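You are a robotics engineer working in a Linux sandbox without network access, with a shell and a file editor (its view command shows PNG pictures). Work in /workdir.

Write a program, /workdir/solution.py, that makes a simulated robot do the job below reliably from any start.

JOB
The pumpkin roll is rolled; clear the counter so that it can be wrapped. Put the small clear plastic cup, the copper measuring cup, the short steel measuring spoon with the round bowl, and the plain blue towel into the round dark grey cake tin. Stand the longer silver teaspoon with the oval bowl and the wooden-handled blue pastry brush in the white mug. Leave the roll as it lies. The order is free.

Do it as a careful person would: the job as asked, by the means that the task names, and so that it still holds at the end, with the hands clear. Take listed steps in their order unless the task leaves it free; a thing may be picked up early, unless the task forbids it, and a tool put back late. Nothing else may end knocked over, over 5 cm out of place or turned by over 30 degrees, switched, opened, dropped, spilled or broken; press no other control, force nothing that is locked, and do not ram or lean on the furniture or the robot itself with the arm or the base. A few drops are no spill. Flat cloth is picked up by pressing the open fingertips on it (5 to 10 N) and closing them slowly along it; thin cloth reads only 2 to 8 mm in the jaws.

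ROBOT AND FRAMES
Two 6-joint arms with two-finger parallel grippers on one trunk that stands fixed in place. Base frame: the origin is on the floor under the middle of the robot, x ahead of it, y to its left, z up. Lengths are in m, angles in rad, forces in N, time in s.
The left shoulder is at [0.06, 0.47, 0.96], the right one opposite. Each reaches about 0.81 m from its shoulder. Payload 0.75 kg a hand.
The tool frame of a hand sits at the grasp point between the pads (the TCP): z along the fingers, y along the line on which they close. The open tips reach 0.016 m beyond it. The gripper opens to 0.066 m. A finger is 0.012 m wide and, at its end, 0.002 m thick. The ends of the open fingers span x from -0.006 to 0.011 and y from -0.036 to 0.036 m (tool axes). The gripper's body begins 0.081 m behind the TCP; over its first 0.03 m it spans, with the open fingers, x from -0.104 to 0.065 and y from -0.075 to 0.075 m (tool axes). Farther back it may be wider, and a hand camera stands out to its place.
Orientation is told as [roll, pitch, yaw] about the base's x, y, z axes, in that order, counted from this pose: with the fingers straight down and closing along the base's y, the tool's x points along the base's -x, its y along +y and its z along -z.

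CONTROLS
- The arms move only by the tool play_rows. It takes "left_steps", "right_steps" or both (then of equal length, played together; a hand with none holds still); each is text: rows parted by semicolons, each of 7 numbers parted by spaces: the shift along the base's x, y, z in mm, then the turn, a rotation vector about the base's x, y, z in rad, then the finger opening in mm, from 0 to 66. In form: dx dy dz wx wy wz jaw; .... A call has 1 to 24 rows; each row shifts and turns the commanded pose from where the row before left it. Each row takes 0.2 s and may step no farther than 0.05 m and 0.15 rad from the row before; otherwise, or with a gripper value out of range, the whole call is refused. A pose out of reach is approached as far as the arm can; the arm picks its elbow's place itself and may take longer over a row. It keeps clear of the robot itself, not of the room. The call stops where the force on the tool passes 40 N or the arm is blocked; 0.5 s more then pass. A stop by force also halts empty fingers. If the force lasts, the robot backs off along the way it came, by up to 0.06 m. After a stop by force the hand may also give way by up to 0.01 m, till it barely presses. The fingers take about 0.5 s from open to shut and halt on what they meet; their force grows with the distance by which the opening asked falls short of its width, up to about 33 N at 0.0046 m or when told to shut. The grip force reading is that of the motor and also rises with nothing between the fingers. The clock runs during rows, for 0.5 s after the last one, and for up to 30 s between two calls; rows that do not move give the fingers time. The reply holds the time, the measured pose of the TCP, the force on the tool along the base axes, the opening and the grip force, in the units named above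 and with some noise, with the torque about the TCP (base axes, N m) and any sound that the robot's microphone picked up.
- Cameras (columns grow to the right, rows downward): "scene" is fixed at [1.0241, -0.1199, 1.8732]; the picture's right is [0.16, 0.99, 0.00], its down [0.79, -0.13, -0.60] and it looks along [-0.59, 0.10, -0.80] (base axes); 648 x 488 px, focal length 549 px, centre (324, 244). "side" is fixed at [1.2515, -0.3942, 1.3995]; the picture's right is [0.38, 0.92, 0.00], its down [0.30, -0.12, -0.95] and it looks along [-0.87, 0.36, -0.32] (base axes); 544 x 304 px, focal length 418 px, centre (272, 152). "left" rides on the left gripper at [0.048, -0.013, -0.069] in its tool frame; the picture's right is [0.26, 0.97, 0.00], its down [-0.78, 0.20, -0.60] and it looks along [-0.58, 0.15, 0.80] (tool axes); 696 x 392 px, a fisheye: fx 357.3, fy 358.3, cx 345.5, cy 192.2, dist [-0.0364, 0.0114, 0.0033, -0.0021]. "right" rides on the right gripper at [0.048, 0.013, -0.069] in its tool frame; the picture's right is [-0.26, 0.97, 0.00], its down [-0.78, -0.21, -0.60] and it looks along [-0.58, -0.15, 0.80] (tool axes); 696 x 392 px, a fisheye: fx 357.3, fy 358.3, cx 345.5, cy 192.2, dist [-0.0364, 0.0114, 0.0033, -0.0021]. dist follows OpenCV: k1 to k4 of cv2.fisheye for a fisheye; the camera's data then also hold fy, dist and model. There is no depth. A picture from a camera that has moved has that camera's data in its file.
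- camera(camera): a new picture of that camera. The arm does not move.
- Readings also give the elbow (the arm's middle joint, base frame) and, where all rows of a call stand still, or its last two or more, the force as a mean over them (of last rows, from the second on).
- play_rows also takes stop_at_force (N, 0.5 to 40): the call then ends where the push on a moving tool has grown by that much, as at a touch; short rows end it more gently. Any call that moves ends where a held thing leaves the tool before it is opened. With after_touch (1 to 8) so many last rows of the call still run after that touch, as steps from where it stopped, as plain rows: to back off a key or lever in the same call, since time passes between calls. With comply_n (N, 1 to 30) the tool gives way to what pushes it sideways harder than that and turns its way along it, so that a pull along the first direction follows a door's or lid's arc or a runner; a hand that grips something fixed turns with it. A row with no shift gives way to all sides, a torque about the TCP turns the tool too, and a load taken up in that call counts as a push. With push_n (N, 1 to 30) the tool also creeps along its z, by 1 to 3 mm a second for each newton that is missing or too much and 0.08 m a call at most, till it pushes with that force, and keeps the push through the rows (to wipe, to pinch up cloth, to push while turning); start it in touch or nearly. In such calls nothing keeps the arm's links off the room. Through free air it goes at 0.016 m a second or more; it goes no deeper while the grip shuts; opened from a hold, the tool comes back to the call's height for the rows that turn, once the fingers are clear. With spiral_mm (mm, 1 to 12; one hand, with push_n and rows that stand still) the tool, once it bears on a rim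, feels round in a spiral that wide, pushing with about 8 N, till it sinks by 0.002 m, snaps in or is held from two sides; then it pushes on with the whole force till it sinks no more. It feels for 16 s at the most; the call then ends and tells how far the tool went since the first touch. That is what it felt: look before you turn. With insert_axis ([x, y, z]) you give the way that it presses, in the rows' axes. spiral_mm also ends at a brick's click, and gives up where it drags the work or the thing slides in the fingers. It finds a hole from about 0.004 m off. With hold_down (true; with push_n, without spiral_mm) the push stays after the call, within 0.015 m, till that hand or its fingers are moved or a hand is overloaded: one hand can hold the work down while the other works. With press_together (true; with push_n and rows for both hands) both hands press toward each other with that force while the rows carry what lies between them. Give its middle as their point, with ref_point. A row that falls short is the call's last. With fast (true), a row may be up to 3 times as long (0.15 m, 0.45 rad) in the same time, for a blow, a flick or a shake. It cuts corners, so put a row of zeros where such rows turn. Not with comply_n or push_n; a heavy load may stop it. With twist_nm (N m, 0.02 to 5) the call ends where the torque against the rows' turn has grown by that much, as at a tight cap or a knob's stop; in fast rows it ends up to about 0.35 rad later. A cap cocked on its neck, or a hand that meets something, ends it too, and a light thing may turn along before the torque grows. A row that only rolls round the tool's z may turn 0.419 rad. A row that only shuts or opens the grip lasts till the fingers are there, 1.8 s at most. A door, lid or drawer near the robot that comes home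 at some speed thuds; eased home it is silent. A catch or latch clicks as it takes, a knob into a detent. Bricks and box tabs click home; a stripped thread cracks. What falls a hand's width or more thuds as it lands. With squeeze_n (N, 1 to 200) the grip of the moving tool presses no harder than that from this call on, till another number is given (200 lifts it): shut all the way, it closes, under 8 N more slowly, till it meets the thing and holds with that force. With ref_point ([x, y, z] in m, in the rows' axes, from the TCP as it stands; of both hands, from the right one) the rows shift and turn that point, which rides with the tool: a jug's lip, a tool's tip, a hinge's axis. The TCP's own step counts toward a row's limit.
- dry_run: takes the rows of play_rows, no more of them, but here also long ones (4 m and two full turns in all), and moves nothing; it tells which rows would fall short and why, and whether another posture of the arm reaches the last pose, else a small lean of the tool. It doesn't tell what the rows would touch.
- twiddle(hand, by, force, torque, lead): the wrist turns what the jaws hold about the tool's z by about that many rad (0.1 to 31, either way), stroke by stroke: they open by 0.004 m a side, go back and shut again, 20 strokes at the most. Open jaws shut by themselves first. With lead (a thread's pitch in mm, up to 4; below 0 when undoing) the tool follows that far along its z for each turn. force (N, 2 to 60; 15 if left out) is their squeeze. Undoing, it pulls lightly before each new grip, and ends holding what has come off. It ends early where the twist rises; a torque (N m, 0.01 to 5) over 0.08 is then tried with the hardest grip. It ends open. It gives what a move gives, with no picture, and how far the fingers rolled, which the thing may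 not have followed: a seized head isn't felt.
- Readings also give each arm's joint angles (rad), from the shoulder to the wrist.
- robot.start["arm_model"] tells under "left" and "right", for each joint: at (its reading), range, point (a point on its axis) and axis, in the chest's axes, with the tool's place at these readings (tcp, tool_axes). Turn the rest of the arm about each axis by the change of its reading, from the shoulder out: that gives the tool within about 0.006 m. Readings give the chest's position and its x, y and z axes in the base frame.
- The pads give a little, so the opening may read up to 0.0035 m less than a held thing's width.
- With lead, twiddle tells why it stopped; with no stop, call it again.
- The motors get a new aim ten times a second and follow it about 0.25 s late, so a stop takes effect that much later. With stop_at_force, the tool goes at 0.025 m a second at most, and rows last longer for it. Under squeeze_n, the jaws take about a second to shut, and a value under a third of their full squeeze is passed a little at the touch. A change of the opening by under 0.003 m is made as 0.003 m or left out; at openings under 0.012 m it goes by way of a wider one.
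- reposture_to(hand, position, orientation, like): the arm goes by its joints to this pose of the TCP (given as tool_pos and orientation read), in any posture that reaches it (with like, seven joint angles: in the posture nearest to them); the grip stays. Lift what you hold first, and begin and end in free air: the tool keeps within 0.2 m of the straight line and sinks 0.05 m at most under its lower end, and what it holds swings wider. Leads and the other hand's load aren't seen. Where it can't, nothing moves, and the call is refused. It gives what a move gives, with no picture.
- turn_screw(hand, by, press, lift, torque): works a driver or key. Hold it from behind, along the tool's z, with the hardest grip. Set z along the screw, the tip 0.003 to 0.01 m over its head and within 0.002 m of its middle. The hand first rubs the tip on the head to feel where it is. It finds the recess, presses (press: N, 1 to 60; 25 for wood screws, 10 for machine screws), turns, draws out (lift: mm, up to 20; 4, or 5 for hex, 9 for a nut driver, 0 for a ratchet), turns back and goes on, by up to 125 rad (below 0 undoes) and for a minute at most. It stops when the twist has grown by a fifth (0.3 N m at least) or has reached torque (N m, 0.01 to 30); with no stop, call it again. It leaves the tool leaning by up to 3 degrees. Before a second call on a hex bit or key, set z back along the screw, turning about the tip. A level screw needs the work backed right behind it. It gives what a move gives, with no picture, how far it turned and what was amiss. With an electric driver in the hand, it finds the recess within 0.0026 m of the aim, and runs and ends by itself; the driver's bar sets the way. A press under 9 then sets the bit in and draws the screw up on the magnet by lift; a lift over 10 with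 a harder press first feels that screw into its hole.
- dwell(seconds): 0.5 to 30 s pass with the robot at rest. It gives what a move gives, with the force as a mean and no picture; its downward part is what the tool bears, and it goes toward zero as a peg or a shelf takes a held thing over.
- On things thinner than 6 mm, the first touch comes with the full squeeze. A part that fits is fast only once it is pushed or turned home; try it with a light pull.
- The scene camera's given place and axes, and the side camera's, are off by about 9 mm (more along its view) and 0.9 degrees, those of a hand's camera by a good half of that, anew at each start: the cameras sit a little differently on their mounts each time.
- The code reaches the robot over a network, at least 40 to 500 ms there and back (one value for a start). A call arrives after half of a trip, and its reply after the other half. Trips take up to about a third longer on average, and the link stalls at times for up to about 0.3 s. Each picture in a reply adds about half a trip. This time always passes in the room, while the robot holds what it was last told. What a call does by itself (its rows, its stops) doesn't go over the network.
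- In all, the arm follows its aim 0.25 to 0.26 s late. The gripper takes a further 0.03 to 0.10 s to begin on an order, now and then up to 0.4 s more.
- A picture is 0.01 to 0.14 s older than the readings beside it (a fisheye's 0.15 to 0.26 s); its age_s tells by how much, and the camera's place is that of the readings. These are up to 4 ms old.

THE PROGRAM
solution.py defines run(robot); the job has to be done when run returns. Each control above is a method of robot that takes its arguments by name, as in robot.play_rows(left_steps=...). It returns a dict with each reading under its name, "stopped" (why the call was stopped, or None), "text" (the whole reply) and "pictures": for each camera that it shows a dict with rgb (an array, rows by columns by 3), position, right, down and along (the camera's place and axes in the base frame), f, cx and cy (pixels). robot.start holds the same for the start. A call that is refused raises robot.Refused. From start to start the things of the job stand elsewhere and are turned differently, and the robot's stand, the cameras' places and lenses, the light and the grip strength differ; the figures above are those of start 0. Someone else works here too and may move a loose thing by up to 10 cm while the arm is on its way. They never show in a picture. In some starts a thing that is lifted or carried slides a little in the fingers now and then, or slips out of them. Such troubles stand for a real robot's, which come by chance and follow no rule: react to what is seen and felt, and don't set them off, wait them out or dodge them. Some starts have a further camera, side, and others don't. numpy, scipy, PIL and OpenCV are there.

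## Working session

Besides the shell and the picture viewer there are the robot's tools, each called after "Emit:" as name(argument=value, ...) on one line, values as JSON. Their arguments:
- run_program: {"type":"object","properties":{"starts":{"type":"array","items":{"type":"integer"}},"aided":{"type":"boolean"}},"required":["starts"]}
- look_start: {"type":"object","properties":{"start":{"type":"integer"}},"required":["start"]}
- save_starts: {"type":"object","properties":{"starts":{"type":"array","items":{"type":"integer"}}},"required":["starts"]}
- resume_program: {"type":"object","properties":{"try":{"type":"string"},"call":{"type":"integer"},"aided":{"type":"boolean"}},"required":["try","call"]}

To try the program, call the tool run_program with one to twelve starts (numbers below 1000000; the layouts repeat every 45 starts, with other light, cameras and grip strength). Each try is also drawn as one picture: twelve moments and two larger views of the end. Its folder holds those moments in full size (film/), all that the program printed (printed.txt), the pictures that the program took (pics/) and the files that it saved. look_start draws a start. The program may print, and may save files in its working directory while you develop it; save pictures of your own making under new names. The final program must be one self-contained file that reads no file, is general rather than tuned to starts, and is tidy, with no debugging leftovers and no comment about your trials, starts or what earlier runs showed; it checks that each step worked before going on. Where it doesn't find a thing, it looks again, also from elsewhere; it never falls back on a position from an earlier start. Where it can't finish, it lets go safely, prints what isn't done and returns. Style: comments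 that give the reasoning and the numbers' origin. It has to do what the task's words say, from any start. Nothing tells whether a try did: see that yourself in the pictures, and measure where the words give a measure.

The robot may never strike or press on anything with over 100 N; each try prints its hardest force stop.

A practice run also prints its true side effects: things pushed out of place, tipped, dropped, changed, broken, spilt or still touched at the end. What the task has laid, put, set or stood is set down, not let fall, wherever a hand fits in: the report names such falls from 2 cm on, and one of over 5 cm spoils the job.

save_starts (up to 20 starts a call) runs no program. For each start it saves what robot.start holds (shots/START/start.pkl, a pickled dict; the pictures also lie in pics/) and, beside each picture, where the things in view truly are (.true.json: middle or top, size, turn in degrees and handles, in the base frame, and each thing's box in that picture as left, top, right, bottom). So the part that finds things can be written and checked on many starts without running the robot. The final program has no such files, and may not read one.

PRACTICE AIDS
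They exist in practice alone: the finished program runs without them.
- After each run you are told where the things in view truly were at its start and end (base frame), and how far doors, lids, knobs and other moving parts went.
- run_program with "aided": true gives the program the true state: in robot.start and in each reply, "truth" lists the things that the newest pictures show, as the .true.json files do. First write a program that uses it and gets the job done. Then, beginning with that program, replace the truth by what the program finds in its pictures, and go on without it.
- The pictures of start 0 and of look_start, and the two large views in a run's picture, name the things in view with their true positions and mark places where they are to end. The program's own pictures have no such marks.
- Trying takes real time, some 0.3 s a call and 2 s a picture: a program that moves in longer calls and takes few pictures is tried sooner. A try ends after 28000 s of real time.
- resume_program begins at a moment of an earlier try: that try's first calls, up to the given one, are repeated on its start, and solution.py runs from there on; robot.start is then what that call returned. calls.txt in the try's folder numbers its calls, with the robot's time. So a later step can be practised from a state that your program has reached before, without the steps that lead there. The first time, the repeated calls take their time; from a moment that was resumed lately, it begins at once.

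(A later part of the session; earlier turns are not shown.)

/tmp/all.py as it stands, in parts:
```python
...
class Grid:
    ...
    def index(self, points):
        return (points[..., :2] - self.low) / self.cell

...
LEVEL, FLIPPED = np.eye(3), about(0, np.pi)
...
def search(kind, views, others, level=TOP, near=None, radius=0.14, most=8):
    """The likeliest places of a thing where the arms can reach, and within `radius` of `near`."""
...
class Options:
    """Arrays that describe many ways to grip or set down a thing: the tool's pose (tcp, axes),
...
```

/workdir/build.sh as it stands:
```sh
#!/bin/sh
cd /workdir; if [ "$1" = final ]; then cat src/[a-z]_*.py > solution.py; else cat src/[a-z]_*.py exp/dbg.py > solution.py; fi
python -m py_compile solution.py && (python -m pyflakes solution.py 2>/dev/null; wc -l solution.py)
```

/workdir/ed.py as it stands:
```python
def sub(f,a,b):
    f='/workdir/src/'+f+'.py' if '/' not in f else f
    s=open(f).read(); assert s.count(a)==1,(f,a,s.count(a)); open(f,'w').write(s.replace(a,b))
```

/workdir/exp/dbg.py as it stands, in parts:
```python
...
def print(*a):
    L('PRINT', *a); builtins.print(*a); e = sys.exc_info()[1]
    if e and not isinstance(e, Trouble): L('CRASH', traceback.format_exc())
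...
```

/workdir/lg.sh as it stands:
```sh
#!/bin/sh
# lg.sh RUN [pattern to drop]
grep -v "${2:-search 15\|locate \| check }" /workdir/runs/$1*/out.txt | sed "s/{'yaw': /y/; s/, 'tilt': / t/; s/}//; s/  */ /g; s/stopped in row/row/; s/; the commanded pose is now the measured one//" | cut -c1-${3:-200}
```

```bash
cd /workdir && cat src/h_route.py && cat src/e_arm.py && cat src/d_hand.py
```

```text
# ---------------------------------------------------------------- keeping clear

class Room:
    """What the hand has to keep clear of: the counter, `firm` shapes, and `loose` ones that a
    thing in the hand may nudge aside. It enters `shunned` ones only where it has to."""

    FAR = 0.035

    def __init__(self, firm=(), loose=(), shunned=()):
        self.firm, self.loose, self.shunned = list(firm), list(loose), list(shunned)

    def distance(self, points, radius=0.0):
        """Of balls from the nearest shape, up to FAR; the counter is not counted."""
        distance = np.full(points.shape[:-1], self.FAR)
        for shape in self.firm + self.loose:
            distance = np.minimum(distance, shape.distance(points) - radius)
        return distance

    def least(self, points):
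        """The least distance for each entry of the first axis."""
        return self.distance(points).min(tuple(range(1, points.ndim - 1)))

    def gap(self, points, radius=0.0):
        """The least distance of each set of balls from the things and the counter."""
        return np.minimum(self.distance(points, radius), points[..., 2] - radius - TOP).min(-1)

    def body_gap(self, arm, q):
        """The same for the forearm (35 mm thick about its axis) and the hand but its fingers."""
        elbow, wrist, tcp, axes = arm.chain(q)
        forearm = np.linspace(elbow, wrist, 8, axis=-2)
        return np.minimum(self.gap(forearm, 0.035), self.gap(carried(arm.palm, tcp, axes)))

    def whole_gap(self, arm, q):
        return np.minimum(self.body_gap(arm, q), self.gap(carried(arm.tip(), *arm.pose(q))))


def carried(points, tcp, axes):
    """Points given in tool axes, for each of the tool's poses."""
    return tcp[..., None, :] + points @ inverse(axes)


def route(arm, goal, room, urgent=False):
    """Joint waypoints to `goal` that keep 30 mm clear, or as much as the two ends allow. If they
    can, they also pass higher than the mug, for it may be moved while the arm is on its way.
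    An `urgent` move takes the best way even if it is tight."""
    def faults(vias):
        """By how much this way comes too near, and a cost for keeping less than is wished."""
        path = densify(np.vstack([arm.q, vias, goal]), 0.03)
        tcp, axes = arm.pose(path)
        gone = np.r_[0, np.cumsum(np.linalg.norm(np.diff(tcp, axis=0), axis=1))]

        def lack(values, slope, enough):
            needed = np.minimum(values[0] + slope * gone, values[-1] + slope * (gone[-1] - gone))
            return np.maximum(np.minimum(needed - 0.004, enough) - values, 0).max()

        gap, height = room.whole_gap(arm, path), carried(arm.tip(), tcp, axes)[..., 2].min(1)
        cost = lack(gap, 0.2, 0.03) + 0.2 * lack(height, 0.5, MUG_RIM + 0.01)
        if room.shunned:
            cost += lack(Room(room.shunned).whole_gap(arm, path), 0.2, 0.02)
        return lack(gap, 0.06, 0.014), cost

    low, high = np.minimum(LOW, arm.q), np.maximum(HIGH, arm.q)
    best, least = None, (np.inf, np.inf)
    # First up and over: a turn of the shoulder lifts the hand about 0.6 m a rad.
    for lifts in sorted(zip(*combinations(*[(0, .07, .14, .22, .32, .45)] * 2)), key=sum):
        first, last = np.array([arm.q, goal]) - np.outer(lifts, np.eye(6)[1])
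        vias = np.clip([first, (first + last) / 2, last], low, high)
        too_near, cost = faults(vias)
        if (found := (too_near, cost + 0.005 * sum(lifts))) < least:
            best, least = vias, found
        if cost == 0:
            break
    # Then, if need be, random detours.
    for count in range(400):
        if least[0] == 0:
            break
        change = RANDOM.normal(0, (0.05, 0.12, 0.25)[count % 3], (3, 6)) * (RANDOM.random((3, 1)) < 0.6)
        vias = np.clip(best + change, low, high)
        if (found := faults(vias)) < least:
            best, least = vias, found
    if least[0] > 0.001 and not urgent:
        raise NoWay('no free way for the %s arm' % arm.side)
    return np.vstack([best, goal])


def visibility(view, clear, points):
    pixels = np.round(view.project(points)).astype(int)
    return clear[np.clip(pixels[..., 1], 0, len(clear) - 1),
                 np.clip(pixels[..., 0], 0, clear.shape[1] - 1)]


def best_view(arm, spots, earlier, room, distance, roll=None):
    """Joint angles from which the hand's camera adds the most to the `earlier` views of `spots`.
    `roll` asks for a wrist angle."""
    random, count = np.random.default_rng(len(earlier)), 5000
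    lens = arm.lens
    lens.opening = arm.opening
    lens.place()
    lens_tcp, lens_axes = arm.pose(lens.q)
    # The picture is free of the fingers from its top edge down to about row 120.
    eye, ray = lens.mount[0], lens.mount[1] @ lens.rays(np.array([lens.centre[0], 95]))
    target = spots[random.integers(len(spots), size=count)]
    outward = np.arctan2(*(target - SHOULDER[arm.side]).T[1::-1])
    axes = tool_axes(outward + random.uniform(-1.6, 1.6, count), random.uniform(-.3, 1.1, count),
                     random.uniform(-np.pi, np.pi, count))
    tcp = target - apply(axes, eye + ray * distance * random.uniform(1, 1.5, (count, 1)))
    q = arm.solve(tcp, axes)
    usable = (slack(q) > 0.05) & (q[:, 2] > CRANK + 0.55) & ((axes @ ray)[:, 2] < -0.55)
    if roll is not None:
        usable &= np.abs(q[:, 5] - roll) < 0.6
    tcp, axes, q = (a[usable][:400] for a in (tcp, axes, q))
    sight = spots - (tcp + axes @ eye)[:, None]
    length, sight = np.linalg.norm(sight, axis=-1), unit(sight)
    worth = (visibility(lens, lens.unblocked(), lens_tcp + (spots - tcp[:, None]) @ axes @ lens_axes.T)
             * np.maximum(-sight[..., 2], 0) * np.minimum(1, distance / length))
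    for view in earlier:
        # A second look is worth little from the same side and more from another.
        before = unit(spots - view.position)
        near = np.linalg.norm(spots - view.position, axis=-1) < 1.7 * distance
        apart = 1 - np.exp(-((sight - before) ** 2).sum(-1) / 0.2)
        worth *= np.where(near & (visibility(view, view.unblocked(), spots) > 0),
                          0.25 + 0.45 * apart, 1)
    worth /= 1 + 0.05 * np.abs(q - arm.q).max(1, keepdims=True)
    order = np.argsort(-worth.mean(1))
    order = order[Room(room.firm + room.shunned, room.loose).whole_gap(arm, q[order]) > 0.03]
    order = order[:3000 // len(spots)]
    # Nothing may stand in the line of sight.
    lines = spots[:, None] + sight[order][:, :, None] * np.arange(0.025, distance, 0.01)[:, None]
    worth = (worth[order] * ramp(room.distance(lines).min(-1), 0.003, 0.012)).mean(1)
    if not worth.any():
        raise NoWay('no place to look from')
    return q[order[worth.argmax()]]

# ---------------------------------------------------------------- moving an arm

STILL = np.zeros(3), np.zeros(3)        # a row's shift and turn


class Arm(Kinematics):
    """Moves the tool to true poses, making up for the lag of the soft joints."""

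    # Measured between command and reading: each joint trails by its friction band.
    BAND = np.array([.003, .016, .007, .003, .004, .004])

    def __init__(self, robot, side):
        super().__init__(side)
        self.robot = robot
        self.palm = np.vstack(palm_parts(side))
        self.jaw = OPEN                 # the opening that is asked for
        self.held = None                # the thing in the fingers, in tool axes
        self.parked = False
        self.aim = None                 # the commanded pose, while it is known
        self.sense = np.zeros(6, int)   # the way each joint last turned
        self.trim = np.zeros((3, 6))    # by sense: what the lag model has lately missed
        self.read(robot.start)
        self.goal = self.q              # where the last move was meant to end
        self.lens = View(robot.start['pictures'][side], self)

    def read(self, reply):
        self.reply = reply
        self.q = self.joints(reply)
        self.opening = reply[self.side + '_opening']

    def lag(self, q, sense):
        """By how much the command has to lead; the arm's weight sags shoulder and elbow."""
        elbow, wrist, tcp, _ = forward(q)
        levers = np.array([elbow, wrist, tcp])[:, :2] @ heading(q[0])[:2]
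        sag = 0, levers @ (.026, .03, .014), .006, 0, 0, 0
        return self.BAND * sense + self.trim[sense, range(6)] - sag

    def sync(self):
        """Rows are steps from the commanded pose, which a stop leaves unknown: set it anew."""
        self.sense[:] = 0
        tcp, axes = self.nominal(self.q + self.lag(self.q, self.sense))
        try:
            self.read(self.robot.reposture_to(
                hand=self.side, position=tcp.tolist(), like=list(self.reply[self.side + '_joint angles']),
                orientation=Rotation.from_matrix(axes @ DOWN).as_euler('xyz').tolist()))
        except self.robot.Refused:      # the measured pose is the next best guess
            tcp, axes = self.nominal(self.q)
        self.aim, self.goal = (tcp, axes), self.q

    def play(self, rows, **options):
        """Play rows of (shift, turn, opening)."""
        text = ['%.3f %.3f %.3f %.5f %.5f %.5f %.1f' % (*shift * 1000, *turn, jaw * 1000)
                for shift, turn, jaw in rows]
        for part in np.array_split(text, -(-len(text) // 24)):
            self.read(self.robot.play_rows(**{self.side + '_steps': ';'.join(part)}, **options))
            if self.reply['stopped']:
                self.aim = None
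                raise Trouble('the %s arm stopped: %s' % (self.side, self.reply['stopped']))

    def follow(self, path, step=0.035, learn=True):
        """Go through joint waypoints at about `step` a row, easing in and out. Without `learn`
        the move may end in touch."""
        if self.aim is None:
            self.sync()
        path = densify(np.vstack([self.q, path]))
        tcp, axes = self.nominal(path)
        turns = np.c_[np.linalg.norm(rotvec(axes[1:] @ inverse(axes[:-1])), axis=1), np.diff(path, axis=0)]
        # 0.13 rad of the tool or of a joint count as 35 mm.
        effort = np.maximum(np.linalg.norm(np.diff(tcp, axis=0), axis=1), 0.27 * np.abs(turns).max(1))
        effort = np.r_[0, np.cumsum(effort + 1e-9)]
        speeds = np.r_[0.5, np.ones(int(effort[-1] / step)), 0.6, 0.2]
        rows, turned, run = [], path[0].copy(), np.zeros(6)
        for mark in np.cumsum(speeds) / speeds.sum() * effort[-1]:
            q = np.array([np.interp(mark, effort, joint) for joint in path.T])
            moving = np.abs(q - turned) > 0.0016        # one count of the encoders
            sense = np.where(moving, np.sign(q - turned), self.sense).astype(int)
            run = np.where(sense == self.sense, run, 0) + moving * np.abs(q - turned)
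            turned[moving], self.sense = q[moving], sense
            aim = self.nominal(q + self.lag(q, sense))
            shift, turn = aim[0] - self.aim[0], rotvec(aim[1] @ self.aim[1].T)
            parts = int(max(np.linalg.norm(shift) / 0.049, np.linalg.norm(turn) / 0.148)) + 1
            rows += [(shift / parts, turn / parts, self.jaw)] * parts
            self.aim = aim
        self.goal, self.parked = path[-1], False
        self.play(rows)
        if learn:
            # Joints that were well under way show their true lag.
            missed = np.clip(self.goal - self.q, -0.01, 0.01) * (run > 0.012)
            self.trim[self.sense, range(6)] += 0.6 * missed
            self.trim = np.clip(self.trim, -0.015, 0.015)

    def slide(self, tcp, axes=None, step=0.012, learn=True):
        """Go in a straight line; gives how far the tool ended from this place."""
        here, turned = self.pose(self.q)
        turn = np.zeros(3) if axes is None else rotvec(axes @ turned.T)
        count = int(max(np.linalg.norm(tcp - here) / 0.01, np.linalg.norm(turn) / 0.05)) + 1
        shares = np.arange(1, count + 1)[:, None] / count
        path = self.solve(here + shares * (tcp - here), rot(shares * turn) @ turned)
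        self.follow(np.clip(path, LOW - 0.05, HIGH + 0.05), step, learn)
        return self.pose(self.q)[0] - tcp

    def set_jaw(self, opening, **options):
        self.jaw = opening
        self.play([(*STILL, opening)], **options)

    def holds(self):
        """Empty fingers shut to 0; the towel reads 2 mm or more."""
        return bool(self.held) and self.opening > 0.001 and 'left the tool' not in str(self.reply['stopped'])

    def picture(self, screens=()):
        self.read(self.robot.dwell(seconds=0.8))        # the exposure takes a moment to adapt
        return View(self.robot.camera(camera=self.side)['pictures'][self.side], self, screens)

    def tip(self):
        """Points on the fingers and on what they hold, in tool axes."""
        return np.vstack([finger_points(self.opening)] + ([self.held.cloud[:60]] if self.held else []))

    def hulls(self):
        """Convex clusters of points that enclose the arm as it stands."""
        elbow, wrist, tcp, axes = self.chain(self.q)
        cube = box(*[(-.045, .045)] * 3, 0.09)
        hand = palm_parts(self.side) + np.split(finger_points(self.opening, (.016, -.043, -.072)), 2)
        return ([np.vstack([a + cube, b + cube]) for a, b in
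                 ((SHOULDER[self.side], elbow), (elbow, wrist), (wrist, tcp - 0.14 * axes[:, 2]))]
                + [tcp + part @ axes.T for part in hand])

    def field(self, *postures):
        """Around the arm as it stands, and in these postures too."""
        elbow, wrist, tcp, axes = self.chain(np.array([self.q, *postures]))
        joints = [SHOULDER[self.side] + 0 * tcp, elbow, wrist, tcp - 0.14 * axes[..., 2]]
        links = np.linspace(joints[:-1], joints[1:], 16).reshape(-1, 1, 3) + box(*[(-.03, .03)] * 3, 0.03)
        hand = carried(np.vstack([self.palm, self.tip()]), tcp, axes)
        return Field(np.vstack([*links, *hand]), 0.01, 0.015)


def densify(path, step=0.04):
    """Joint waypoints no more than `step` apart."""
    pieces = [np.linspace(a, b, int(np.abs(b - a).max() / step) + 2)[1:]
              for a, b in zip(path, path[1:])]
    return np.vstack([path[:1], *pieces])


# ---------------------------------------------------------------- the hand's shape

OPEN = 0.066


def box(x, y, z, spacing):
    """Points on the faces of a box."""
    axes = [np.linspace(a, b, int(np.ceil((b - a) / spacing)) + 1) for a, b in (x, y, z)]
    points = np.stack(combinations(*axes), -1)
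    return points[((points == points.min(0)) | (points == points.max(0))).any(1)]


# Sections through a finger, measured in pictures of the hand: z, the two edges in x, and the
# inner and outer face in y from the pad.
FINGER = np.array([[.016, -.003, .008, 0, .002], [-.02, -.018, .018, .002, .017],
                   [-.043, -.027, .027, .004, .025], [-.072, -.021, .021, .007, .029]])


def finger_points(opening, heights=(.016, .01, .003, -.005, -.013, -.022, -.032, -.043, -.057)):
    """Points along the edges of both fingers, in tool axes, for one opening or an array of them."""
    z = np.array(heights)
    x0, x1, y0, y1 = (np.interp(-z, -FINGER[:, 0], column) for column in FINGER.T[1:])
    one = np.array([(x, y, z) for x in (x0, (x0 + x1) / 2, x1) for y in (y0, y1)])
    one = one.transpose(2, 0, 1).reshape(-1, 3) + np.multiply.outer(opening, [(0, 0.5, 0)])
    return np.concatenate([one, one * (1, -1, 1)], -2)


def palm_parts(side):
    """The finger rail, the camera, the housing opposite it, its bracket and the motor, in tool
    axes. The points lie close enough that a thin rim cannot slip in between them."""
    y = -.014 if side == 'left' else .014
    camera = [(x, y + dy, z) for x, z in ((.04, -.08), (.055, -.072), (.063, -.081), (.052, -.092), (.03, -.095))
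              for dy in (-.008, .008)]
    return [box((-.022, .022), (-.076, .076), (-.107, -.072), .015), np.array(camera),
            box((-.107, -.055), (-.024, .024), (-.14, -.1), .014),
            box((-.045, .024), (-.02, .02), (-.134, -.112), .014),
            box((-.03, .03), (-.03, .03), (-.2, -.14), .02)]
```

```bash
cd /workdir && cat > t_tg.py <<'EOF'
import glob,re,os
for r in sorted(glob.glob('runs/0[23]*')):
    if not os.path.exists(r+'/out.txt') or int(r[5:8])<26: continue
    cur=None; plan=None
    for l in open(r+'/out.txt'):
        if '===' in l: cur=l.split('===')[1].strip()
        if cur!='stow teaspoon': continue
        if '] direct' in l:
            m=re.search(r"direct (\S+) \('(\w+)', '(.*?)', 'x (\S+)'",l); plan=('D',)+m.groups() if m else ('D none',)
        if '] relay' in l:
            m=re.search(r"relay (\S+) \('(\w+)', '(.*?)'",l); plan=plan+(('R',)+m.groups() if m else ('R none',))
        if 'reach miss' in l: miss=re.search(r'miss (\[.*?\])',l).group(1)
        if 'shut opening' in l: print(r[5:],l[:5],l[l.index('shut')+12:].strip(),miss,plan)
EOF
python t_tg.py | cut -c1-230
```

```text
026_start0 [147  6.8 grip 33.3 [-0.2  1.   0.5] ('D', '6.7', 'left', 'tilt 2 roll 0 cost 1.1 open 27', '0.080')
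026_start12 [163  7.0 grip 23.2 [-0.4 -1.8  1.2] ('D none', 'R', '6.3', 'left', 'tilt 19 roll 0 cost 0.6 open 27')
026_start12 [186  7.9 grip 22.2 [0.1 1.  2. ] ('D', '3.8', 'right', 'tilt 33 roll 0 cost 1.1 open 27', '0.100')
026_start18 [151  4.8 grip 22.2 [0.6 0.  2.9] ('D', '24.5', 'right', 'tilt 17 roll 0 cost 8.2 open 27', '0.080', 'R', '2.3', 'left', 'tilt 0 roll 0 cost 0.4 open 27')
026_start18 [174  6.6 grip 21.7 [-0.9  1.   0.5] ('D', '1.2', 'right', 'tilt 32 roll 0 cost 0.7 open 27', '0.080')
026_start27 [151  8.5 grip 20.0 [-0.1 -0.5  0.8] ('D', '3.2', 'left', 'tilt 5 roll 0 cost 1.7 open 27', '0.100')
026_start29 [151  7.0 grip 24.1 [0.8 0.  6.6] ('D none', 'R', '3.6', 'right', 'tilt 28 roll 0 cost 0.7 open 27')
026_start29 [174  6.8 grip 24.8 [1.1 0.6 2.2] ('D', '1.3', 'right', 'tilt 7 roll 0 cost 0.4 open 27', '0.080')
026_start30 [151  4.4 grip 29.7 [-0.8  0.1  0.9] ('D none', 'R', '8.4', 'left', 'tilt 3 roll 0 cost 0.2 open 27')
026_start30 [175  8.1 grip 30.3 [ 0.4 -0.4  2.4] ('D', '7.0', 'right', 'tilt 40 roll 0 cost 1.6 open 27', '0.100')
027_start0 [197  6.8 grip 32.3 [-0.2 -0.2  1.9] ('D', '7.8', 'left', 'tilt 1 roll 0 cost 1.0 open 27', '0.080')
027_start20 [167  4.8 grip 32.8 [ 0.1 -1.   0.7] ('D', '21.0', 'right', 'tilt 23 roll 4 cost 2.2 open 27', '0.090', 'R', '3.6', 'left', 'tilt 3 roll 0 cost 0.6 open 27')
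027_start20 [192  6.4 grip 33.2 [ 2.3 -0.6  2. ] ('D', '1.6', 'right', 'tilt 25 roll 0 cost 0.6 open 27', '0.080')
027_start23 [155  6.7 grip 33.0 [0.6 1.1 0.4] ('D', '2.6', 'left', 'tilt 14 roll 0 cost 0.5 open 27', '0.080')
027_start24 [154  7.3 grip 23.8 [-0.5  0.9  1.2] ('D', '7.9', 'left', 'tilt 7 roll 0 cost 1.5 open 27', '0.080')
027_start30 [161  4.7 grip 29.9 [2.1 1.5 0.6] ('D none', 'R', '7.2', 'left', 'tilt 6 roll 0 cost 0.4 open 27')
027_start30 [187  7.8 grip 30.1 [-0.6 -1.1  2.3] ('D', '5.6', 'right', 'tilt 41 roll 0 cost 2.1 open 27', '0.100')
027_start32 [159  7.0 grip 19.2 [ 0.6 -0.3  2.7] ('D', '2.4', 'left', 'tilt 9 roll 0 cost 0.7 open 27', '0.080')
027_start36 [157  4.4 grip 32.9 [0.3 0.6 0.9] ('D none', 'R', '5.2', 'left', 'tilt 4 roll 0 cost 0.3 open 27')
027_start36 [181  8.1 grip 32.7 [0.1 0.5 1.7] ('D', '4.1', 'right', 'tilt 35 roll 0 cost 1.2 open 27', '0.100')
033_start1 [164  4.5 grip 33.2 [-0.4 -0.5  1.2] ('D none', 'R', '3.1', 'left', 'tilt 5 roll 0 cost 0.3 open 27')
033_start1 [191  7.0 grip 33.1 [-0.5  0.5  1.6] ('D', '2.2', 'right', 'tilt 35 roll 0 cost 1.1 open 27', '0.090')
033_start25 [171  7.0 grip 31.9 [0.9 0.1 1.4] ('D', '4.2', 'left', 'tilt 11 roll 0 cost 1.5 open 27', '0.080')
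033_start26 [163  4.6 grip 20.3 [-0.3 -1.3  1.1] ('D', '32.5', 'right', 'tilt 21 roll -9 cost 4.5 open 27', '0.090', 'R none', 'R', '9.8', 'left', 'tilt 4 roll 0 cost 1.2 open 27')
033_start26 [188  7.3 grip 20.6 [0.4 0.8 0.2] ('D', '4.7', 'left', 'tilt 18 roll 0 cost 0.5 open 27', '0.090')
033_start28 [269  7.2 grip 32.6 [1.3 1.2 0.8] ('D none', 'R', '6.2', 'left', 'tilt 2 roll 0 cost 0.7 open 27')
033_start28 [345  7.0 grip 32.8 [-0.7  0.2  3. ] ('D', '3.8', 'right', 'tilt 48 roll 0 cost 2.6 open 27', '0.090')
033_start33 [163  4.5 grip 32.9 [-2.  -0.4  1.1] ('D', '18.1', 'right', 'tilt 17 roll -5 cost 3.3 open 27', '0.090', 'R', '2.6', 'left', 'tilt 5 roll 0 cost 0.3 open 27')
033_start33 [188  6.4 grip 32.9 [0.1 0.  3. ] ('D', '1.7', 'right', 'tilt 25 roll 0 cost 0.6 open 27', '0.080')
033_start37 [173  4.7 grip 32.9 [-0.8  0.9  1. ] ('D none', 'R', '2.8', 'left', 'tilt 1 roll 0 cost 0.4 open 27')
033_start37 [199  7.3 grip 33.5 [ 0.3 -0.1  1.2] ('D', '1.7', 'right', 'tilt 31 roll 0 cost 0.8 open 27', '0.090')
033_start38 [161  4.2 grip 32.8 [ 0.3 -1.2  2.8] ('D none', 'R', '3.6', 'left', 'tilt 6 roll 0 cost 0.8 open 27')
033_start38 [189  6.5 grip 32.5 [-0.5  1.7  1.4] ('D', '1.8', 'right', 'tilt 30 roll 0 cost 0.7 open 27', '0.080')
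033_start39 [164  6.5 grip 32.3 [-1.3 -0.6  1.1] ('D none', 'R', '2.3', 'left', 'tilt 22 roll 0 cost 0.5 open 27')
033_start39 [191  6.5 grip 33.0 [ 1.8 -2.4  1.4] ('D', '1.9', 'right', 'tilt 35 roll 0 cost 0.8 open 27', '0.080')
034_start21 [200  7.1 grip 29.6 [-2.4 -2.   1.6] ('D', '2.5', 'right', 'tilt 30 roll 0 cost 0.8 open 27', '0.090')
034_start24 [164  7.0 grip 23.9 [-0.3  0.2  1.4] ('D', '7.3', 'left', 'tilt 5 roll 0 cost 1.5 open 27', '0.080')
034_start28 [162  6.9 grip 33.1 [ 0.3 -0.4  2.1] ('D none', 'R', '6.0', 'left', 'tilt 2 roll 0 cost 0.7 open 27')
034_start28 [188  6.6 grip 33.2 [-2.1  0.6  3.1] ('D', '4.2', 'right', 'tilt 45 roll 0 cost 2.4 open 27', '0.080')
034_start31 [161  7.0 grip 31.7 [1.6 0.3 2.4] ('D', '8.7', 'left', 'tilt 6 roll 0 cost 0.6 open 27', '0.080')
034_start39 [179  0.0 grip 30.8 [0.1 0.4 2. ] ('D none', 'R', '2.5', 'left', 'tilt 9 roll 0 cost 0.4 open 27')
034_start39 [199  4.6 grip 33.0 [0.1 1.2 1.4] ('D', '50.0', 'right', 'tilt 22 roll 11 cost 8.4 open 27', '0.090', 'R', '2.4', 'left', 'tilt 3 roll 0 cost 0.4 open 27')
034_start39 [224  6.5 grip 32.9 [ 1.4 -0.8  2.5] ('D', '1.6', 'right', 'tilt 24 roll 0 cost 0.5 open 27', '0.080')
034_start6 [211  4.6 grip 30.6 [-1.2  0.9  0.8] ('D none', 'R', '4.0', 'right', 'tilt 17 roll 0 cost 0.6 open 27')
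034_start6 [237  8.0 grip 30.2 [-1.2  1.8  0.7] ('D', '1.8', 'right', 'tilt 26 roll 0 cost 0.8 open 27', '0.100')
035_start21 [384  8.2 grip 29.5 [-0.5  0.4  1.4] ('D', '3.1', 'right', 'tilt 31 roll 0 cost 1.5 open 27', '0.100')
035_start30 [165  4.7 grip 30.1 [-0.3 -0.3  1.4] ('D none', 'R', '6.2', 'left', 'tilt 9 roll 0 cost 0.2 open 27')
035_start30 [188  4.4 grip 29.9 [0.6 0.  0.5] ('D none', 'R', '6.8', 'left', 'tilt 1 roll 0 cost 0.3 open 27')
035_start30 [214  7.5 grip 30.4 [ 0.9 -0.3  2.5] ('D', '5.4', 'right', 'tilt 41 roll 0 cost 1.8 open 27', '0.100')
035_start66 [360  7.1 grip 24.8 [0.7 0.2 1.4] ('D', '2.5', 'right', 'tilt 31 roll 0 cost 0.8 open 27', '0.090')
036_start100 [205  4.6 grip 23.9 [-0.4 -0.4  1.3] ('D none', 'R', '3.8', 'left', 'tilt 10 roll 0 cost 0.3 open 27')
036_start100 [231  7.7 grip 24.1 [-0.7  0.6  1.5] ('D', '2.8', 'right', 'tilt 37 roll 0 cost 1.5 open 27', '0.100')
036_start101 [165  4.7 grip 25.9 [0.  0.3 0.8] ('D none', 'R', '3.1', 'left', 'tilt 3 roll 0 cost 0.2 open 27')
036_start101 [193  7.3 grip 25.9 [-0.1 -0.4  0.7] ('D', '2.2', 'right', 'tilt 33 roll 0 cost 1.1 open 27', '0.090')
036_start102 [208  3.6 grip 30.4 [-0.5  0.6  0.2] ('D none', 'R', '7.0', 'left', 'tilt 4 roll 0 cost 0.7 open 27')
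036_start102 [230  4.4 grip 30.2 [-0.1 -0.5  1.1] ('D none', 'R', '7.7', 'left', 'tilt 6 roll 0 cost 0.6 open 27')
036_start102 [256  7.0 grip 30.0 [1.7 0.1 2.5] ('D', '3.5', 'right', 'tilt 40 roll 0 cost 1.8 open 27', '0.090')
036_start103 [163  7.0 grip 32.7 [ 0.5 -0.7  1.2] ('D none', 'R', '5.3', 'left', 'tilt 38 roll 0 cost 0.7 open 27')
036_start103 [190  6.5 grip 32.5 [0.1 0.2 2.8] ('D', '2.3', 'right', 'tilt 31 roll 0 cost 0.7 open 27', '0.080')
036_start104 [163  7.4 grip 20.7 [0.6 0.7 0.8] ('D', '2.6', 'left', 'tilt 19 roll 0 cost 1.1 open 27', '0.090')
036_start111 [399  7.3 grip 27.7 [0.4 0.7 1.2] ('D', '2.5', 'right', 'tilt 33 roll 0 cost 0.8 open 27', '0.090')
037_start100 [164  0.0 grip 23.0 [ 0.5 -1.1  0.6] ('D none', 'R', '3.6', 'left', 'tilt 9 roll 0 cost 0.3 open 27')
037_start100 [185  0.0 grip 22.7 [ 0.2 -0.7  0.7] ('D none', 'R', '4.1', 'left', 'tilt 5 roll 0 cost 0.4 open 27')
037_start100 [206  0.0 grip 22.5 [-0.7 -0.2  0.5] ('D none', 'R', '3.5', 'left', 'tilt 3 roll 0 cost 0.4 open 27')
037_start100 [226  4.5 grip 24.2 [-0.3 -0.9  1. ] ('D none', 'R', '3.4', 'left', 'tilt 1 roll 0 cost 0.3 open 27')
037_start100 [248  4.4 grip 24.2 [-1.3 -0.4  0.1] ('D none', 'R', '3.7', 'left', 'tilt 4 roll 0 cost 0.3 open 27')
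037_start100 [276  7.8 grip 23.9 [-0.1 -1.2  0.6] ('D', '2.7', 'right', 'tilt 35 roll 0 cost 1.2 open 27', '0.100')
037_start105 [257  6.8 grip 28.9 [ 2.2 -0.5  3.6] ('D', '7.0', 'right', 'tilt 1 roll 0 cost 1.0 open 27', '0.080')
037_start106 [163  7.0 grip 29.1 [0.3 0.  0.8] ('D none', 'R', '3.4', 'left', 'tilt 21 roll 0 cost 0.7 open 27')
037_start106 [188  7.7 grip 28.9 [-1.9 -0.4  2.4] ('D', '1.9', 'right', 'tilt 35 roll 0 cost 1.1 open 27', '0.100')
037_start107 [162  3.6 grip 32.9 [ 0.4 -0.3  1.5] ('D none', 'R', '2.5', 'left', 'tilt 7 roll 0 cost 0.2 open 27')
037_start107 [184  0.0 grip 30.1 [-1.  -0.6  1.8] ('D', '14.0', 'right', 'tilt 21 roll 10 cost 5.3 open 27', '0.100', 'R', '2.2', 'left', 'tilt 7 roll 0 cost 0.2 open 27')
037_start107 [204  0.0 grip 32.2 [-1.  -0.2  1. ] ('D', '11.5', 'right', 'tilt 20 roll 10 cost 5.6 open 27', '0.100', 'R', '2.2', 'left', 'tilt 4 roll 0 cost 0.2 open 27')
037_start107 [224  0.0 grip 32.8 [ 0.3 -0.7  0.6] ('D', '15.0', 'right', 'tilt 20 roll -8 cost 4.3 open 27', '0.090', 'R', '2.6', 'left', 'tilt 0 roll 0 cost 0.3 open 27')
037_start107 [244  3.9 grip 33.2 [ 0.6 -0.3  0.9] ('D none', 'R', '2.5', 'left', 'tilt 0 roll 0 cost 0.2 open 27')
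037_start108 [221  6.9 grip 27.0 [-1.6  1.3  3.6] ('D none', 'R', '3.0', 'right', 'tilt 37 roll 0 cost 0.9 open 27')
037_start108 [246  6.9 grip 26.6 [0.3 1.3 1.8] ('D', '1.6', 'right', 'tilt 16 roll 0 cost 0.6 open 27', '0.080')
037_start109 [163  7.0 grip 22.0 [-1.3 -0.9  3.5] ('D', '8.8', 'right', 'tilt 11 roll 0 cost 0.4 open 27', '0.080')
037_start156 [147  7.1 grip 28.3 [0.9 0.3 1.1] ('D', '2.5', 'right', 'tilt 33 roll 0 cost 0.8 open 27', '0.090')
```

```bash
cd /workdir && python - <<'EOF'
from ed import sub
sub('f_things', "rests=(LEVEL, FLIPPED), grips=[(x, .008, .007, False) for x in (.04, .08, .09, .1)])",
 "rests=(LEVEL, FLIPPED), grips=[(x, .008, .005 if x < .06 else .007, False) for x in (.04, .08, .09, .1)])")
sub('i_plan', """    return Options(tcp=tcp, axes=axes, back=back, opening=opening, cost=cost + 10 * np.abs(tipped),
                   point=point, width=width, choices=choices)""",
"""    # A neck under 6 mm is struck with the full squeeze, and may spin away.
    cost += 10 * np.abs(tipped) + 8 * (width < 0.006)
    return Options(tcp=tcp, axes=axes, back=back, opening=opening, cost=cost,
                   point=point, width=width, choices=choices)""")
EOF
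./build.sh; python t_snag2.py | cut -c1-200; ./lg.sh 037_start100 'search \| check \|locate ' 190 | sed -n '/stow teaspoon/,$p' | tail -110 | head -70
```

```text
2360 solution.py
026_start12 257 z  -0.7 | tea z 985 r 21 tilt  92 age  0 belief off 12 | foot along -10 across   9 width-dir angle 19 lean along 0.06 across 0.14
026_start18 242 z  -0.8 | tea z 984 r 28 tilt  74 age  0 belief off  3 | foot along  -7 across   3 width-dir angle 90 lean along -0.11 across -0.02
026_start27 204 z  -1.2 | tea z 983 r 29 tilt  73 age  0 belief off 36 | foot along  -7 across   6 width-dir angle 68 lean along -0.11 across -0.05
026_start29 234 z  -1.2 | tea z 983 r 26 tilt  73 age  0 belief off 15 | foot along   6 across  12 width-dir angle  6 lean along -0.24 across 0.03
026_start30 250 z  30.0 | tea z 981 r 28 tilt 117 age  0 belief off  8 | foot along   8 across   6 width-dir angle 77 lean along 0.16 across -0.16
027_start0 274 z   1.6 | tea z 978 r 13 tilt  70 age  0 belief off  8 | foot along -10 across  12 width-dir angle 36 lean along 0.17 across -0.03
027_start20 246 z   0.8 | tea z 984 r 30 tilt  76 age  0 belief off  6 | foot along -10 across   2 width-dir angle 78 lean along 0.20 across 0.02
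027_start23 202 z  37.6 | tea z 987 r 18 tilt  95 age  0 belief off  9 | foot along  -5 across   4 width-dir angle 50 lean along -0.06 across 0.11
027_start23 220 z  37.9 | tea z 985 r 28 tilt 104 age  0 belief off 18 | foot along  -4 across   2 width-dir angle 46 lean along -0.01 across -0.12
027_start23 237 z  36.4 | tea z 985 r 27 tilt 106 age  0 belief off 18 | foot along   3 across   1 width-dir angle 43 lean along -0.03 across -0.12
027_start23 279 z  19.8 | tea z 984 r 26 tilt 108 age  0 belief off 17 | foot along  -5 across   3 width-dir angle 38 lean along -0.00 across 0.16
027_start23 297 z  32.3 | tea z 981 r 22 tilt 116 age  0 belief off 14 | foot along   5 across   3 width-dir angle 36 lean along -0.05 across 0.14
027_start23 313 z   8.8 | tea z 981 r 22 tilt 113 age  0 belief off 18 | foot along  -3 across   9 width-dir angle 69 lean along -0.15 across -0.04
027_start24 231 z  77.4 | tea z 977 r 14 tilt  68 age  0 belief off 10 | foot along -14 across  13 width-dir angle 29 lean along 0.11 across -0.01
027_start24 249 z  -1.0 | tea z 977 r 14 tilt  69 age  0 belief off  9 | foot along  -3 across   1 width-dir angle 47 lean along 0.06 across 0.08
027_start30 268 z  -0.7 | tea z 987 r 20 tilt  95 age  0 belief off  9 | foot along  -8 across   2 width-dir angle 68 lean along 0.25 across -0.11
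027_start32 233 z  -2.0 | tea z 984 r 29 tilt  76 age  0 belief off  3 | foot along -11 across   5 width-dir angle 88 lean along 0.08 across -0.12
027_start36 258 z  42.8 | tea z 980 r 15 tilt  65 age  0 belief off 41 | foot along   9 across   0 width-dir angle 79 lean along -0.19 across -0.01
027_start36 279 z  -1.0 | tea z 983 r 20 tilt  72 age  0 belief off 47 | foot along  -1 across   3 width-dir angle 80 lean along -0.17 across -0.02
033_start1 270 z  -0.1 | tea z 984 r 26 tilt  77 age  0 belief off  8 | foot along  -6 across   0 width-dir angle 83 lean along -0.10 across 0.08
033_start25 249 z  -1.8 | tea z 986 r 31 tilt 103 age  0 belief off  9 | foot along  -2 across  10 width-dir angle 57 lean along -0.11 across -0.09
033_start26 267 z   1.3 | tea z 985 r 29 tilt 106 age  0 belief off  5 | foot along -13 across   3 width-dir angle 76 lean along 0.11 across 0.09
033_start28 425 z   0.5 | tea z 987 r 22 tilt  95 age  0 belief off  9 | foot along -10 across   5 width-dir angle 88 lean along -0.02 across -0.12
033_start33 238 z   0.6 | tea z 983 r 26 tilt  74 age  0 belief off  7 | foot along  -9 across   0 width-dir angle 69 lean along 0.15 across 0.13
033_start37 252 z  -0.8 | tea z 984 r 32 tilt  76 age  0 belief off  2 | foot along -11 across   5 width-dir angle 63 lean along 0.23 across -0.13
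033_start38 234 z  -1.3 | tea z 985 r 34 tilt  77 age  0 belief off  4 | foot along -10 across   8 width-dir angle 28 lean along 0.05 across -0.16
033_start39 243 z  -0.3 | tea z 984 r 27 tilt  74 age  0 belief off  7 | foot along  -5 across   6 width-dir angle 61 lean along 0.14 across -0.08
034_start21 275 z   1.6 | tea z 979 r 17 tilt  67 age  0 belief off 29 | foot along  -4 across   1 width-dir angle 59 lean along 0.21 across 0.05
034_start24 245 z  -0.7 | tea z 977 r 14 tilt  61 age  0 belief off  8 | foot along   4 across  17 width-dir angle  9 lean along -0.03 across 0.04
034_start28 270 z   0.6 | tea z 987 r 19 tilt  95 age  0 belief off 13 | foot along  -4 across   2 width-dir angle 69 lean along 0.09 across -0.10
034_start31 291 z  42.4 | tea z 978 r  8 tilt  70 age  0 belief off 11 | foot along   2 across   8 width-dir angle 22 lean along -0.07 across 0.10
034_start31 307 z   2.1 | tea z 978 r  9 tilt  68 age  0 belief off 10 | foot along -10 across   5 width-dir angle 49 lean along 0.01 across 0.14
034_start39 275 z   0.2 | tea z 984 r 27 tilt  75 age  0 belief off  4 | foot along -11 across   1 width-dir angle 78 lean along 0.09 across -0.11
034_start6 288 z   0.8 | tea z 985 r 35 tilt  78 age  0 belief off 12 | foot along -13 across   4 width-dir angle 80 lean along 0.16 across -0.02
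035_start21 449 z   0.7 | tea z 986 r 31 tilt 103 age  0 belief off  9 | foot along  -3 across   1 width-dir angle 89 lean along -0.15 across -0.07
035_start30 308 z   0.6 | tea z 973 r 14 tilt 129 age  0 belief off  8 | foot along -13 across   3 width-dir angle 61 lean along 0.29 across -0.10
036_start100 319 z  43.2 | tea z 980 r 26 tilt  66 age  0 belief off 52 | foot along   8 across   1 width-dir angle 87 lean along -0.16 across -0.07
036_start100 341 z  -1.3 | tea z 983 r 29 tilt  71 age  0 belief off 55 | foot along   1 across   4 width-dir angle 87 lean along -0.16 across 0.01
036_start101 249 z  -1.2 | tea z 980 r 16 tilt  66 age  0 belief off 41 | foot along   9 across   4 width-dir angle 75 lean along -0.11 across -0.09
036_start102 335 z   3.8 | tea z 985 r 31 tilt 104 age  0 belief off  7 | foot along -11 across   0 width-dir angle 83 lean along 0.14 across -0.06
036_start103 277 z  42.4 | tea z 980 r 19 tilt  67 age  0 belief off 44 | foot along   6 across   4 width-dir angle 67 lean along -0.17 across -0.05
036_start103 298 z  -1.8 | tea z 984 r 24 tilt  74 age  0 belief off 49 | foot along   1 across   3 width-dir angle 74 lean along -0.14 across 0.00
036_start104 243 z  -0.9 | tea z 985 r 30 tilt 104 age  0 belief off  8 | foot along  -9 across   2 width-dir angle 85 lean along -0.11 across -0.01
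036_start111 511 z   1.4 | tea z 985 r 30 tilt 104 age  0 belief off  6 | foot along -12 across   9 width-dir angle 54 lean along 0.18 across -0.01
037_start100 359 z  57.4 | tea z 980 r 22 tilt  70 age  0 belief off 47 | foot along   5 across   5 width-dir angle 56 lean along -0.09 across -0.15
037_start100 375 z  37.8 | tea z 981 r 23 tilt  70 age  0 belief off 48 | foot along  -9 across   2 width-dir angle 62 lean along -0.07 across -0.15
037_start100 393 z  37.4 | tea z 981 r 23 tilt  69 age  0 belief off 47 | foot along   6 across   6 width-dir angle 21 lean along -0.11 across 0.10
037_start100 437 z  41.0 | tea z 980 r 23 tilt  76 age  0 belief off 49 | foot along   6 across   3 width-dir angle 74 lean along -0.17 across -0.09
037_start100 458 z  32.0 | tea z 979 r 25 tilt 120 age  0 belief off 50 | foot along   1 across   3 width-dir angle 87 lean along -0.15 across -0.06
037_start100 475 z  29.3 | tea z 979 r 25 tilt 120 age  0 belief off 50 | foot along  -1 across   4 width-dir angle 88 lean along -0.16 across 0.00
037_start100 518 z  37.0 | tea z 980 r 25 tilt 120 age  0 belief off 50 | foot along   6 across   2 width-dir angle 86 lean along -0.15 across -0.08
037_start100 535 z  36.0 | tea z 979 r 25 tilt 120 age  0 belief off 50 | foot along   2 across   0 width-dir angle 83 lean along -0.18 across 0.02
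037_start100 558 z  38.3 | tea z 979 r 25 tilt 120 age  0 belief off 50 | foot along   9 across   8 width-dir angle 57 lean along -0.17 across -0.01
037_start100 602 z  35.8 | tea z 980 r 26 tilt 119 age  0 belief off 50 | foot along   9 across   2 width-dir angle 76 lean along -0.19 across 0.03
037_start100 619 z  32.0 | tea z 980 r 26 tilt 119 age  0 belief off 50 | foot along  -4 across   1 width-dir angle 70 lean along -0.17 across 0.04
037_start100 637 z  31.2 | tea z 980 r 26 tilt 119 age  0 belief off 50 | foot along  -5 across   1 width-dir angle 73 lean along -0.15 across 0.02
037_start105 315 z  34.9 | tea z 981 r 19 tilt 108 age  0 belief off 43 | foot along   5 across   7 width-dir angle 51 lean along -0.15 across -0.00
037_start105 337 z  -0.9 | tea z 984 r 29 tilt  76 age  0 belief off  8 | foot along  -6 across   2 width-dir angle 80 lean along -0.10 across -0.07
037_start106 269 z   0.7 | tea z 984 r 22 tilt  75 age  0 belief off 10 | foot along  -6 across   2 width-dir angle 80 lean along -0.10 across 0.02
037_start108 285 z  -0.7 | tea z 984 r 26 tilt  74 age  0 belief off  5 | foot along  -6 across   3 width-dir angle 59 lean along 0.15 across -0.07
037_start109 238 z   0.2 | tea z 975 r 15 tilt  59 age  0 belief off  2 | foot along   3 across  14 width-dir angle  4 lean along -0.07 across 0.07
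037_start156 411 z  34.3 | tea z 984 r 29 tilt 108 age  0 belief off  3 | foot along  14 across   6 width-dir angle 82 lean along -0.29 across -0.11
037_start156 423 z  43.3 | tea z 984 r 30 tilt 107 age  0 belief off  4 | foot along  13 across   1 width-dir angle 84 lean along -0.24 across -0.08
037_start156 434 z   4.7 | tea z 984 r 30 tilt 107 age  0 belief off  4 | foot along  13 across   1 width-dir angle 80 lean along -0.22 across -0.09
[461 879s] reach miss [-2.9 -0.6 32. ] turn [ 0.4 -1.5 0.3] F [14.6 13.9 9.1]
[462 881s] PRINT something is in the way of the pastry brush
[465 893s] drop tilt 68 roll 0 cost 7.4 open 41 [ 618.4 -130.7 1100.7] lean 10 end 1
[471 907s] drop tilt 67 roll 0 cost 6.7 open 41 [ 621.4 -129.9 1101.5] lean 9 end 1
[475 912s] in hand pastry brush [ 652.6 -121.1 1051.8] sc 0.49 seen 1.14 shift [ 0. 0. -0.] turn [ 0. 0. -0.] TRUE@475 [ 644. -120. 1129.] y19.0 t99 1s
[478 918s] reach miss [-2.9 -2.3 29.3] turn [ 0.8 -1. 0.1] F [14.3 13.5 7.8]
[479 921s] put back pastry brush F [-20.1 -17.4 -14.4]
[487 938s] reach miss [ 0.2 0.3 -0.2] turn [ 0.2 -0.1 0.2] F [4.3 4.5 5.9]
[487 938s] let go at opening 16.4
[489 941s] PRINT something is in the way of the pastry brush
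[489 941s] let go at opening 38.4
[490 942s] === stow pastry brush
[497 951s] direct 3.5 ('right', 'tilt 32 roll 0 cost 0.9 open 38', 'x 0.150', 'drop', 'tilt 68 roll 2 cost 2.6 open 41') 2s
[504 963s] reach miss [0.2 1. 0.7] turn [0. 0.1 0.1] F [4.6 3.5 8.1]
[505 964s] shut opening 16.5 grip 24.3
[508 969s] lifted opening 16.5
[508 969s] drop tilt 66 roll 4 cost 2.5 open 41 [ 633.6 -142.2 1097.5] lean 9 end 1
[514 983s] drop tilt 66 roll 4 cost 2.5 open 41 [ 633.6 -142.2 1097.5] lean 9 end 1
[518 987s] in hand pastry brush [ 660.6 -122.8 1052.2] sc 0.50 seen 1.14 shift [ 0. -0. -0.] turn [-0. 0. -0.] TRUE@518 [ 655. -129. 1124.] y41.0 t98 0s
[521 993s] reach miss [-3.6 -2.4 37. ] turn [ 0.8 -2.1 0.3] F [12. 11.6 9.6]
[522 996s] PRINT something is in the way of the pastry brush
[525 1008s] drop tilt 68 roll 0 cost 6.8 open 41 [ 620.9 -132.8 1096.8] lean 10 end 1
[531 1022s] drop tilt 68 roll 1 cost 6.7 open 41 [ 622.6 -134.6 1096.9] lean 10 end 1
[535 1027s] in hand pastry brush [ 655.7 -124.6 1050.5] sc 0.49 seen 1.13 shift [ 3. 0. -0.] turn [ 0. 0. -0.] TRUE@535 [ 647. -126. 1124.] y24.0 t100 1s
[538 1033s] reach miss [-1.1 1.8 36. ] turn [ 0.3 -2.3 0.8] F [ 3. 6.8 14.6]
[539 1036s] PRINT something is in the way of the pastry brush
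[543 1049s] drop tilt 66 roll -3 cost 8.0 open 41 [ 631.3 -132.7 1097.9] lean 9 end 1
[550 1064s] drop tilt 67 roll -3 cost 8.1 open 41 [ 629.8 -133.1 1097.5] lean 9 end 1
[554 1068s] in hand pastry brush [ 655.2 -118.5 1052.4] sc 0.47 seen 1.11 shift [ 3.8 0. -4.7] turn [ 0. 1.7 -0. ] TRUE@554 [ 648. -118. 1125.] y22.0 t97 0s
[554 1068s] drop tilt 68 roll -5 cost 7.8 open 41 [ 630. -129.9 1098. ] lean 10 end 1
[558 1072s] in hand pastry brush [ 660.1 -114.7 1051.3] sc 0.46 seen 1.08 shift [ 0. -0. -0.] turn [0. 0. 0.] TRUE@558 [ 651. -115. 1124.] y21.0 t98 0s
[561 1078s] reach miss [-0.9 -2.6 38.3] turn [ 1.6 -2.2 -0.5] F [ 5.1 -0.1 17.6]
[562 1081s] put back pastry brush F [-25.5 -11.4 -14.3]
[570 1098s] reach miss [ 0.1 -1.1 -1. ] turn [-0.3 0.4 -0.5] F [4.5 2.7 8.7]
[570 1098s] let go at opening 16.4
[572 1102s] PRINT something is in the way of the pastry brush
[572 1102s] let go at opening 38.4
[573 1102s] === stow pastry brush
[580 1111s] direct 3.9 ('right', 'tilt 37 roll 0 cost 0.9 open 38', 'x 0.150', 'drop', 'tilt 63 roll -1 cost 3.0 open 41') 1s
[588 1127s] reach miss [-0.3 -0.8 1. ] turn [-0.1 0. 0.1] F [-0.4 -2.5 6.6]
[589 1128s] shut opening 16.5 grip 24.0
[592 1133s] lifted opening 16.5
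[592 1133s] drop tilt 63 roll -4 cost 2.9 open 41 [ 627.1 -144.3 1093.8] lean 11 end 1
[598 1146s] drop tilt 63 roll -4 cost 2.9 open 41 [ 627.1 -144.3 1093.8] lean 11 end 1
[602 1151s] in hand pastry brush [ 663. -123.6 1051.3] sc 0.50 seen 1.15 shift [ 0. -0. 0.] turn [-0. 0. 0.] TRUE@602 [ 655. -128. 1123.] y39.0 t100 0s
[605 1156s] reach miss [-2.8 -2. 35.8] turn [ 1.1 -1.9 -0.1] F [13.7 9.7 10. ]
[606 1159s] PRINT something is in the way of the pastry brush
[609 1171s] drop tilt 63 roll -1 cost 6.9 open 41 [ 613.8 -136.1 1093.8] lean 11 end 1
[615 1184s] drop tilt 63 roll -1 cost 6.9 open 41 [ 613.8 -136.1 1093.8] lean 11 end 1
[619 1189s] in hand pastry brush [ 649.5 -125.3 1047.2] sc 0.50 seen 1.11 shift [-3.6 0. -0.6] turn [ 0. -0.9 -0. ] TRUE@619 [ 640. -125. 1122.] y19.0 t100 0s
[622 1194s] reach miss [-2.7 -0.5 32. ] turn [ 0.8 -1.2 0.4] F [13.9 12.4 9.7]
[623 1197s] PRINT something is in the way of the pastry brush
[626 1209s] drop tilt 64 roll 1 cost 7.8 open 41 [ 610. -130.7 1093. ] lean 12 end 1
[633 1223s] drop tilt 62 roll -1 cost 7.1 open 41 [ 618.3 -138.1 1094.7] lean 10 end 1
[637 1228s] in hand pastry brush [ 649.7 -125.7 1055.1] sc 0.50 seen 1.15 shift [-3.1 0. -3.3] turn [ 0. -1.7 -0. ] TRUE@637 [ 643. -127. 1128.] y22.0 t99 0s
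[640 1233s] reach miss [-1.5 -2.4 31.2] turn [ 1. -1.4 0.1] F [15.9 12.7 9.3]
[641 1236s] put back pastry brush F [-21.4 -17.5 -15.3]
[649 1253s] reach miss [ 1. -0.2 0.6] turn [ 0.5 -0.2 -0. ] F [5.3 2.8 7.9]
[649 1253s] let go at opening 16.5
[651 1257s] PRINT something is in the way of the pastry brush
[651 1257s] let go at opening 38.5
[652 1258s] === stow pastry brush
[660 1270s] direct 3.8 ('right', 'tilt 33 roll 0 cost 0.9 open 38', 'x 0.150', 'drop', 'tilt 65 roll 3 cost 2.9 open 41') 1s
[660 1270s] PRINT too many pictures
[660 1270s] CRASH Traceback (most recent call last):
 File "solution.py", line 2355, in run
 try: _run(_Robot(robot))
 ~~~~^^^^^^^^^^^^^^^
 File "solution.py", line 2269, in run
 job.attempt(job.work)
```

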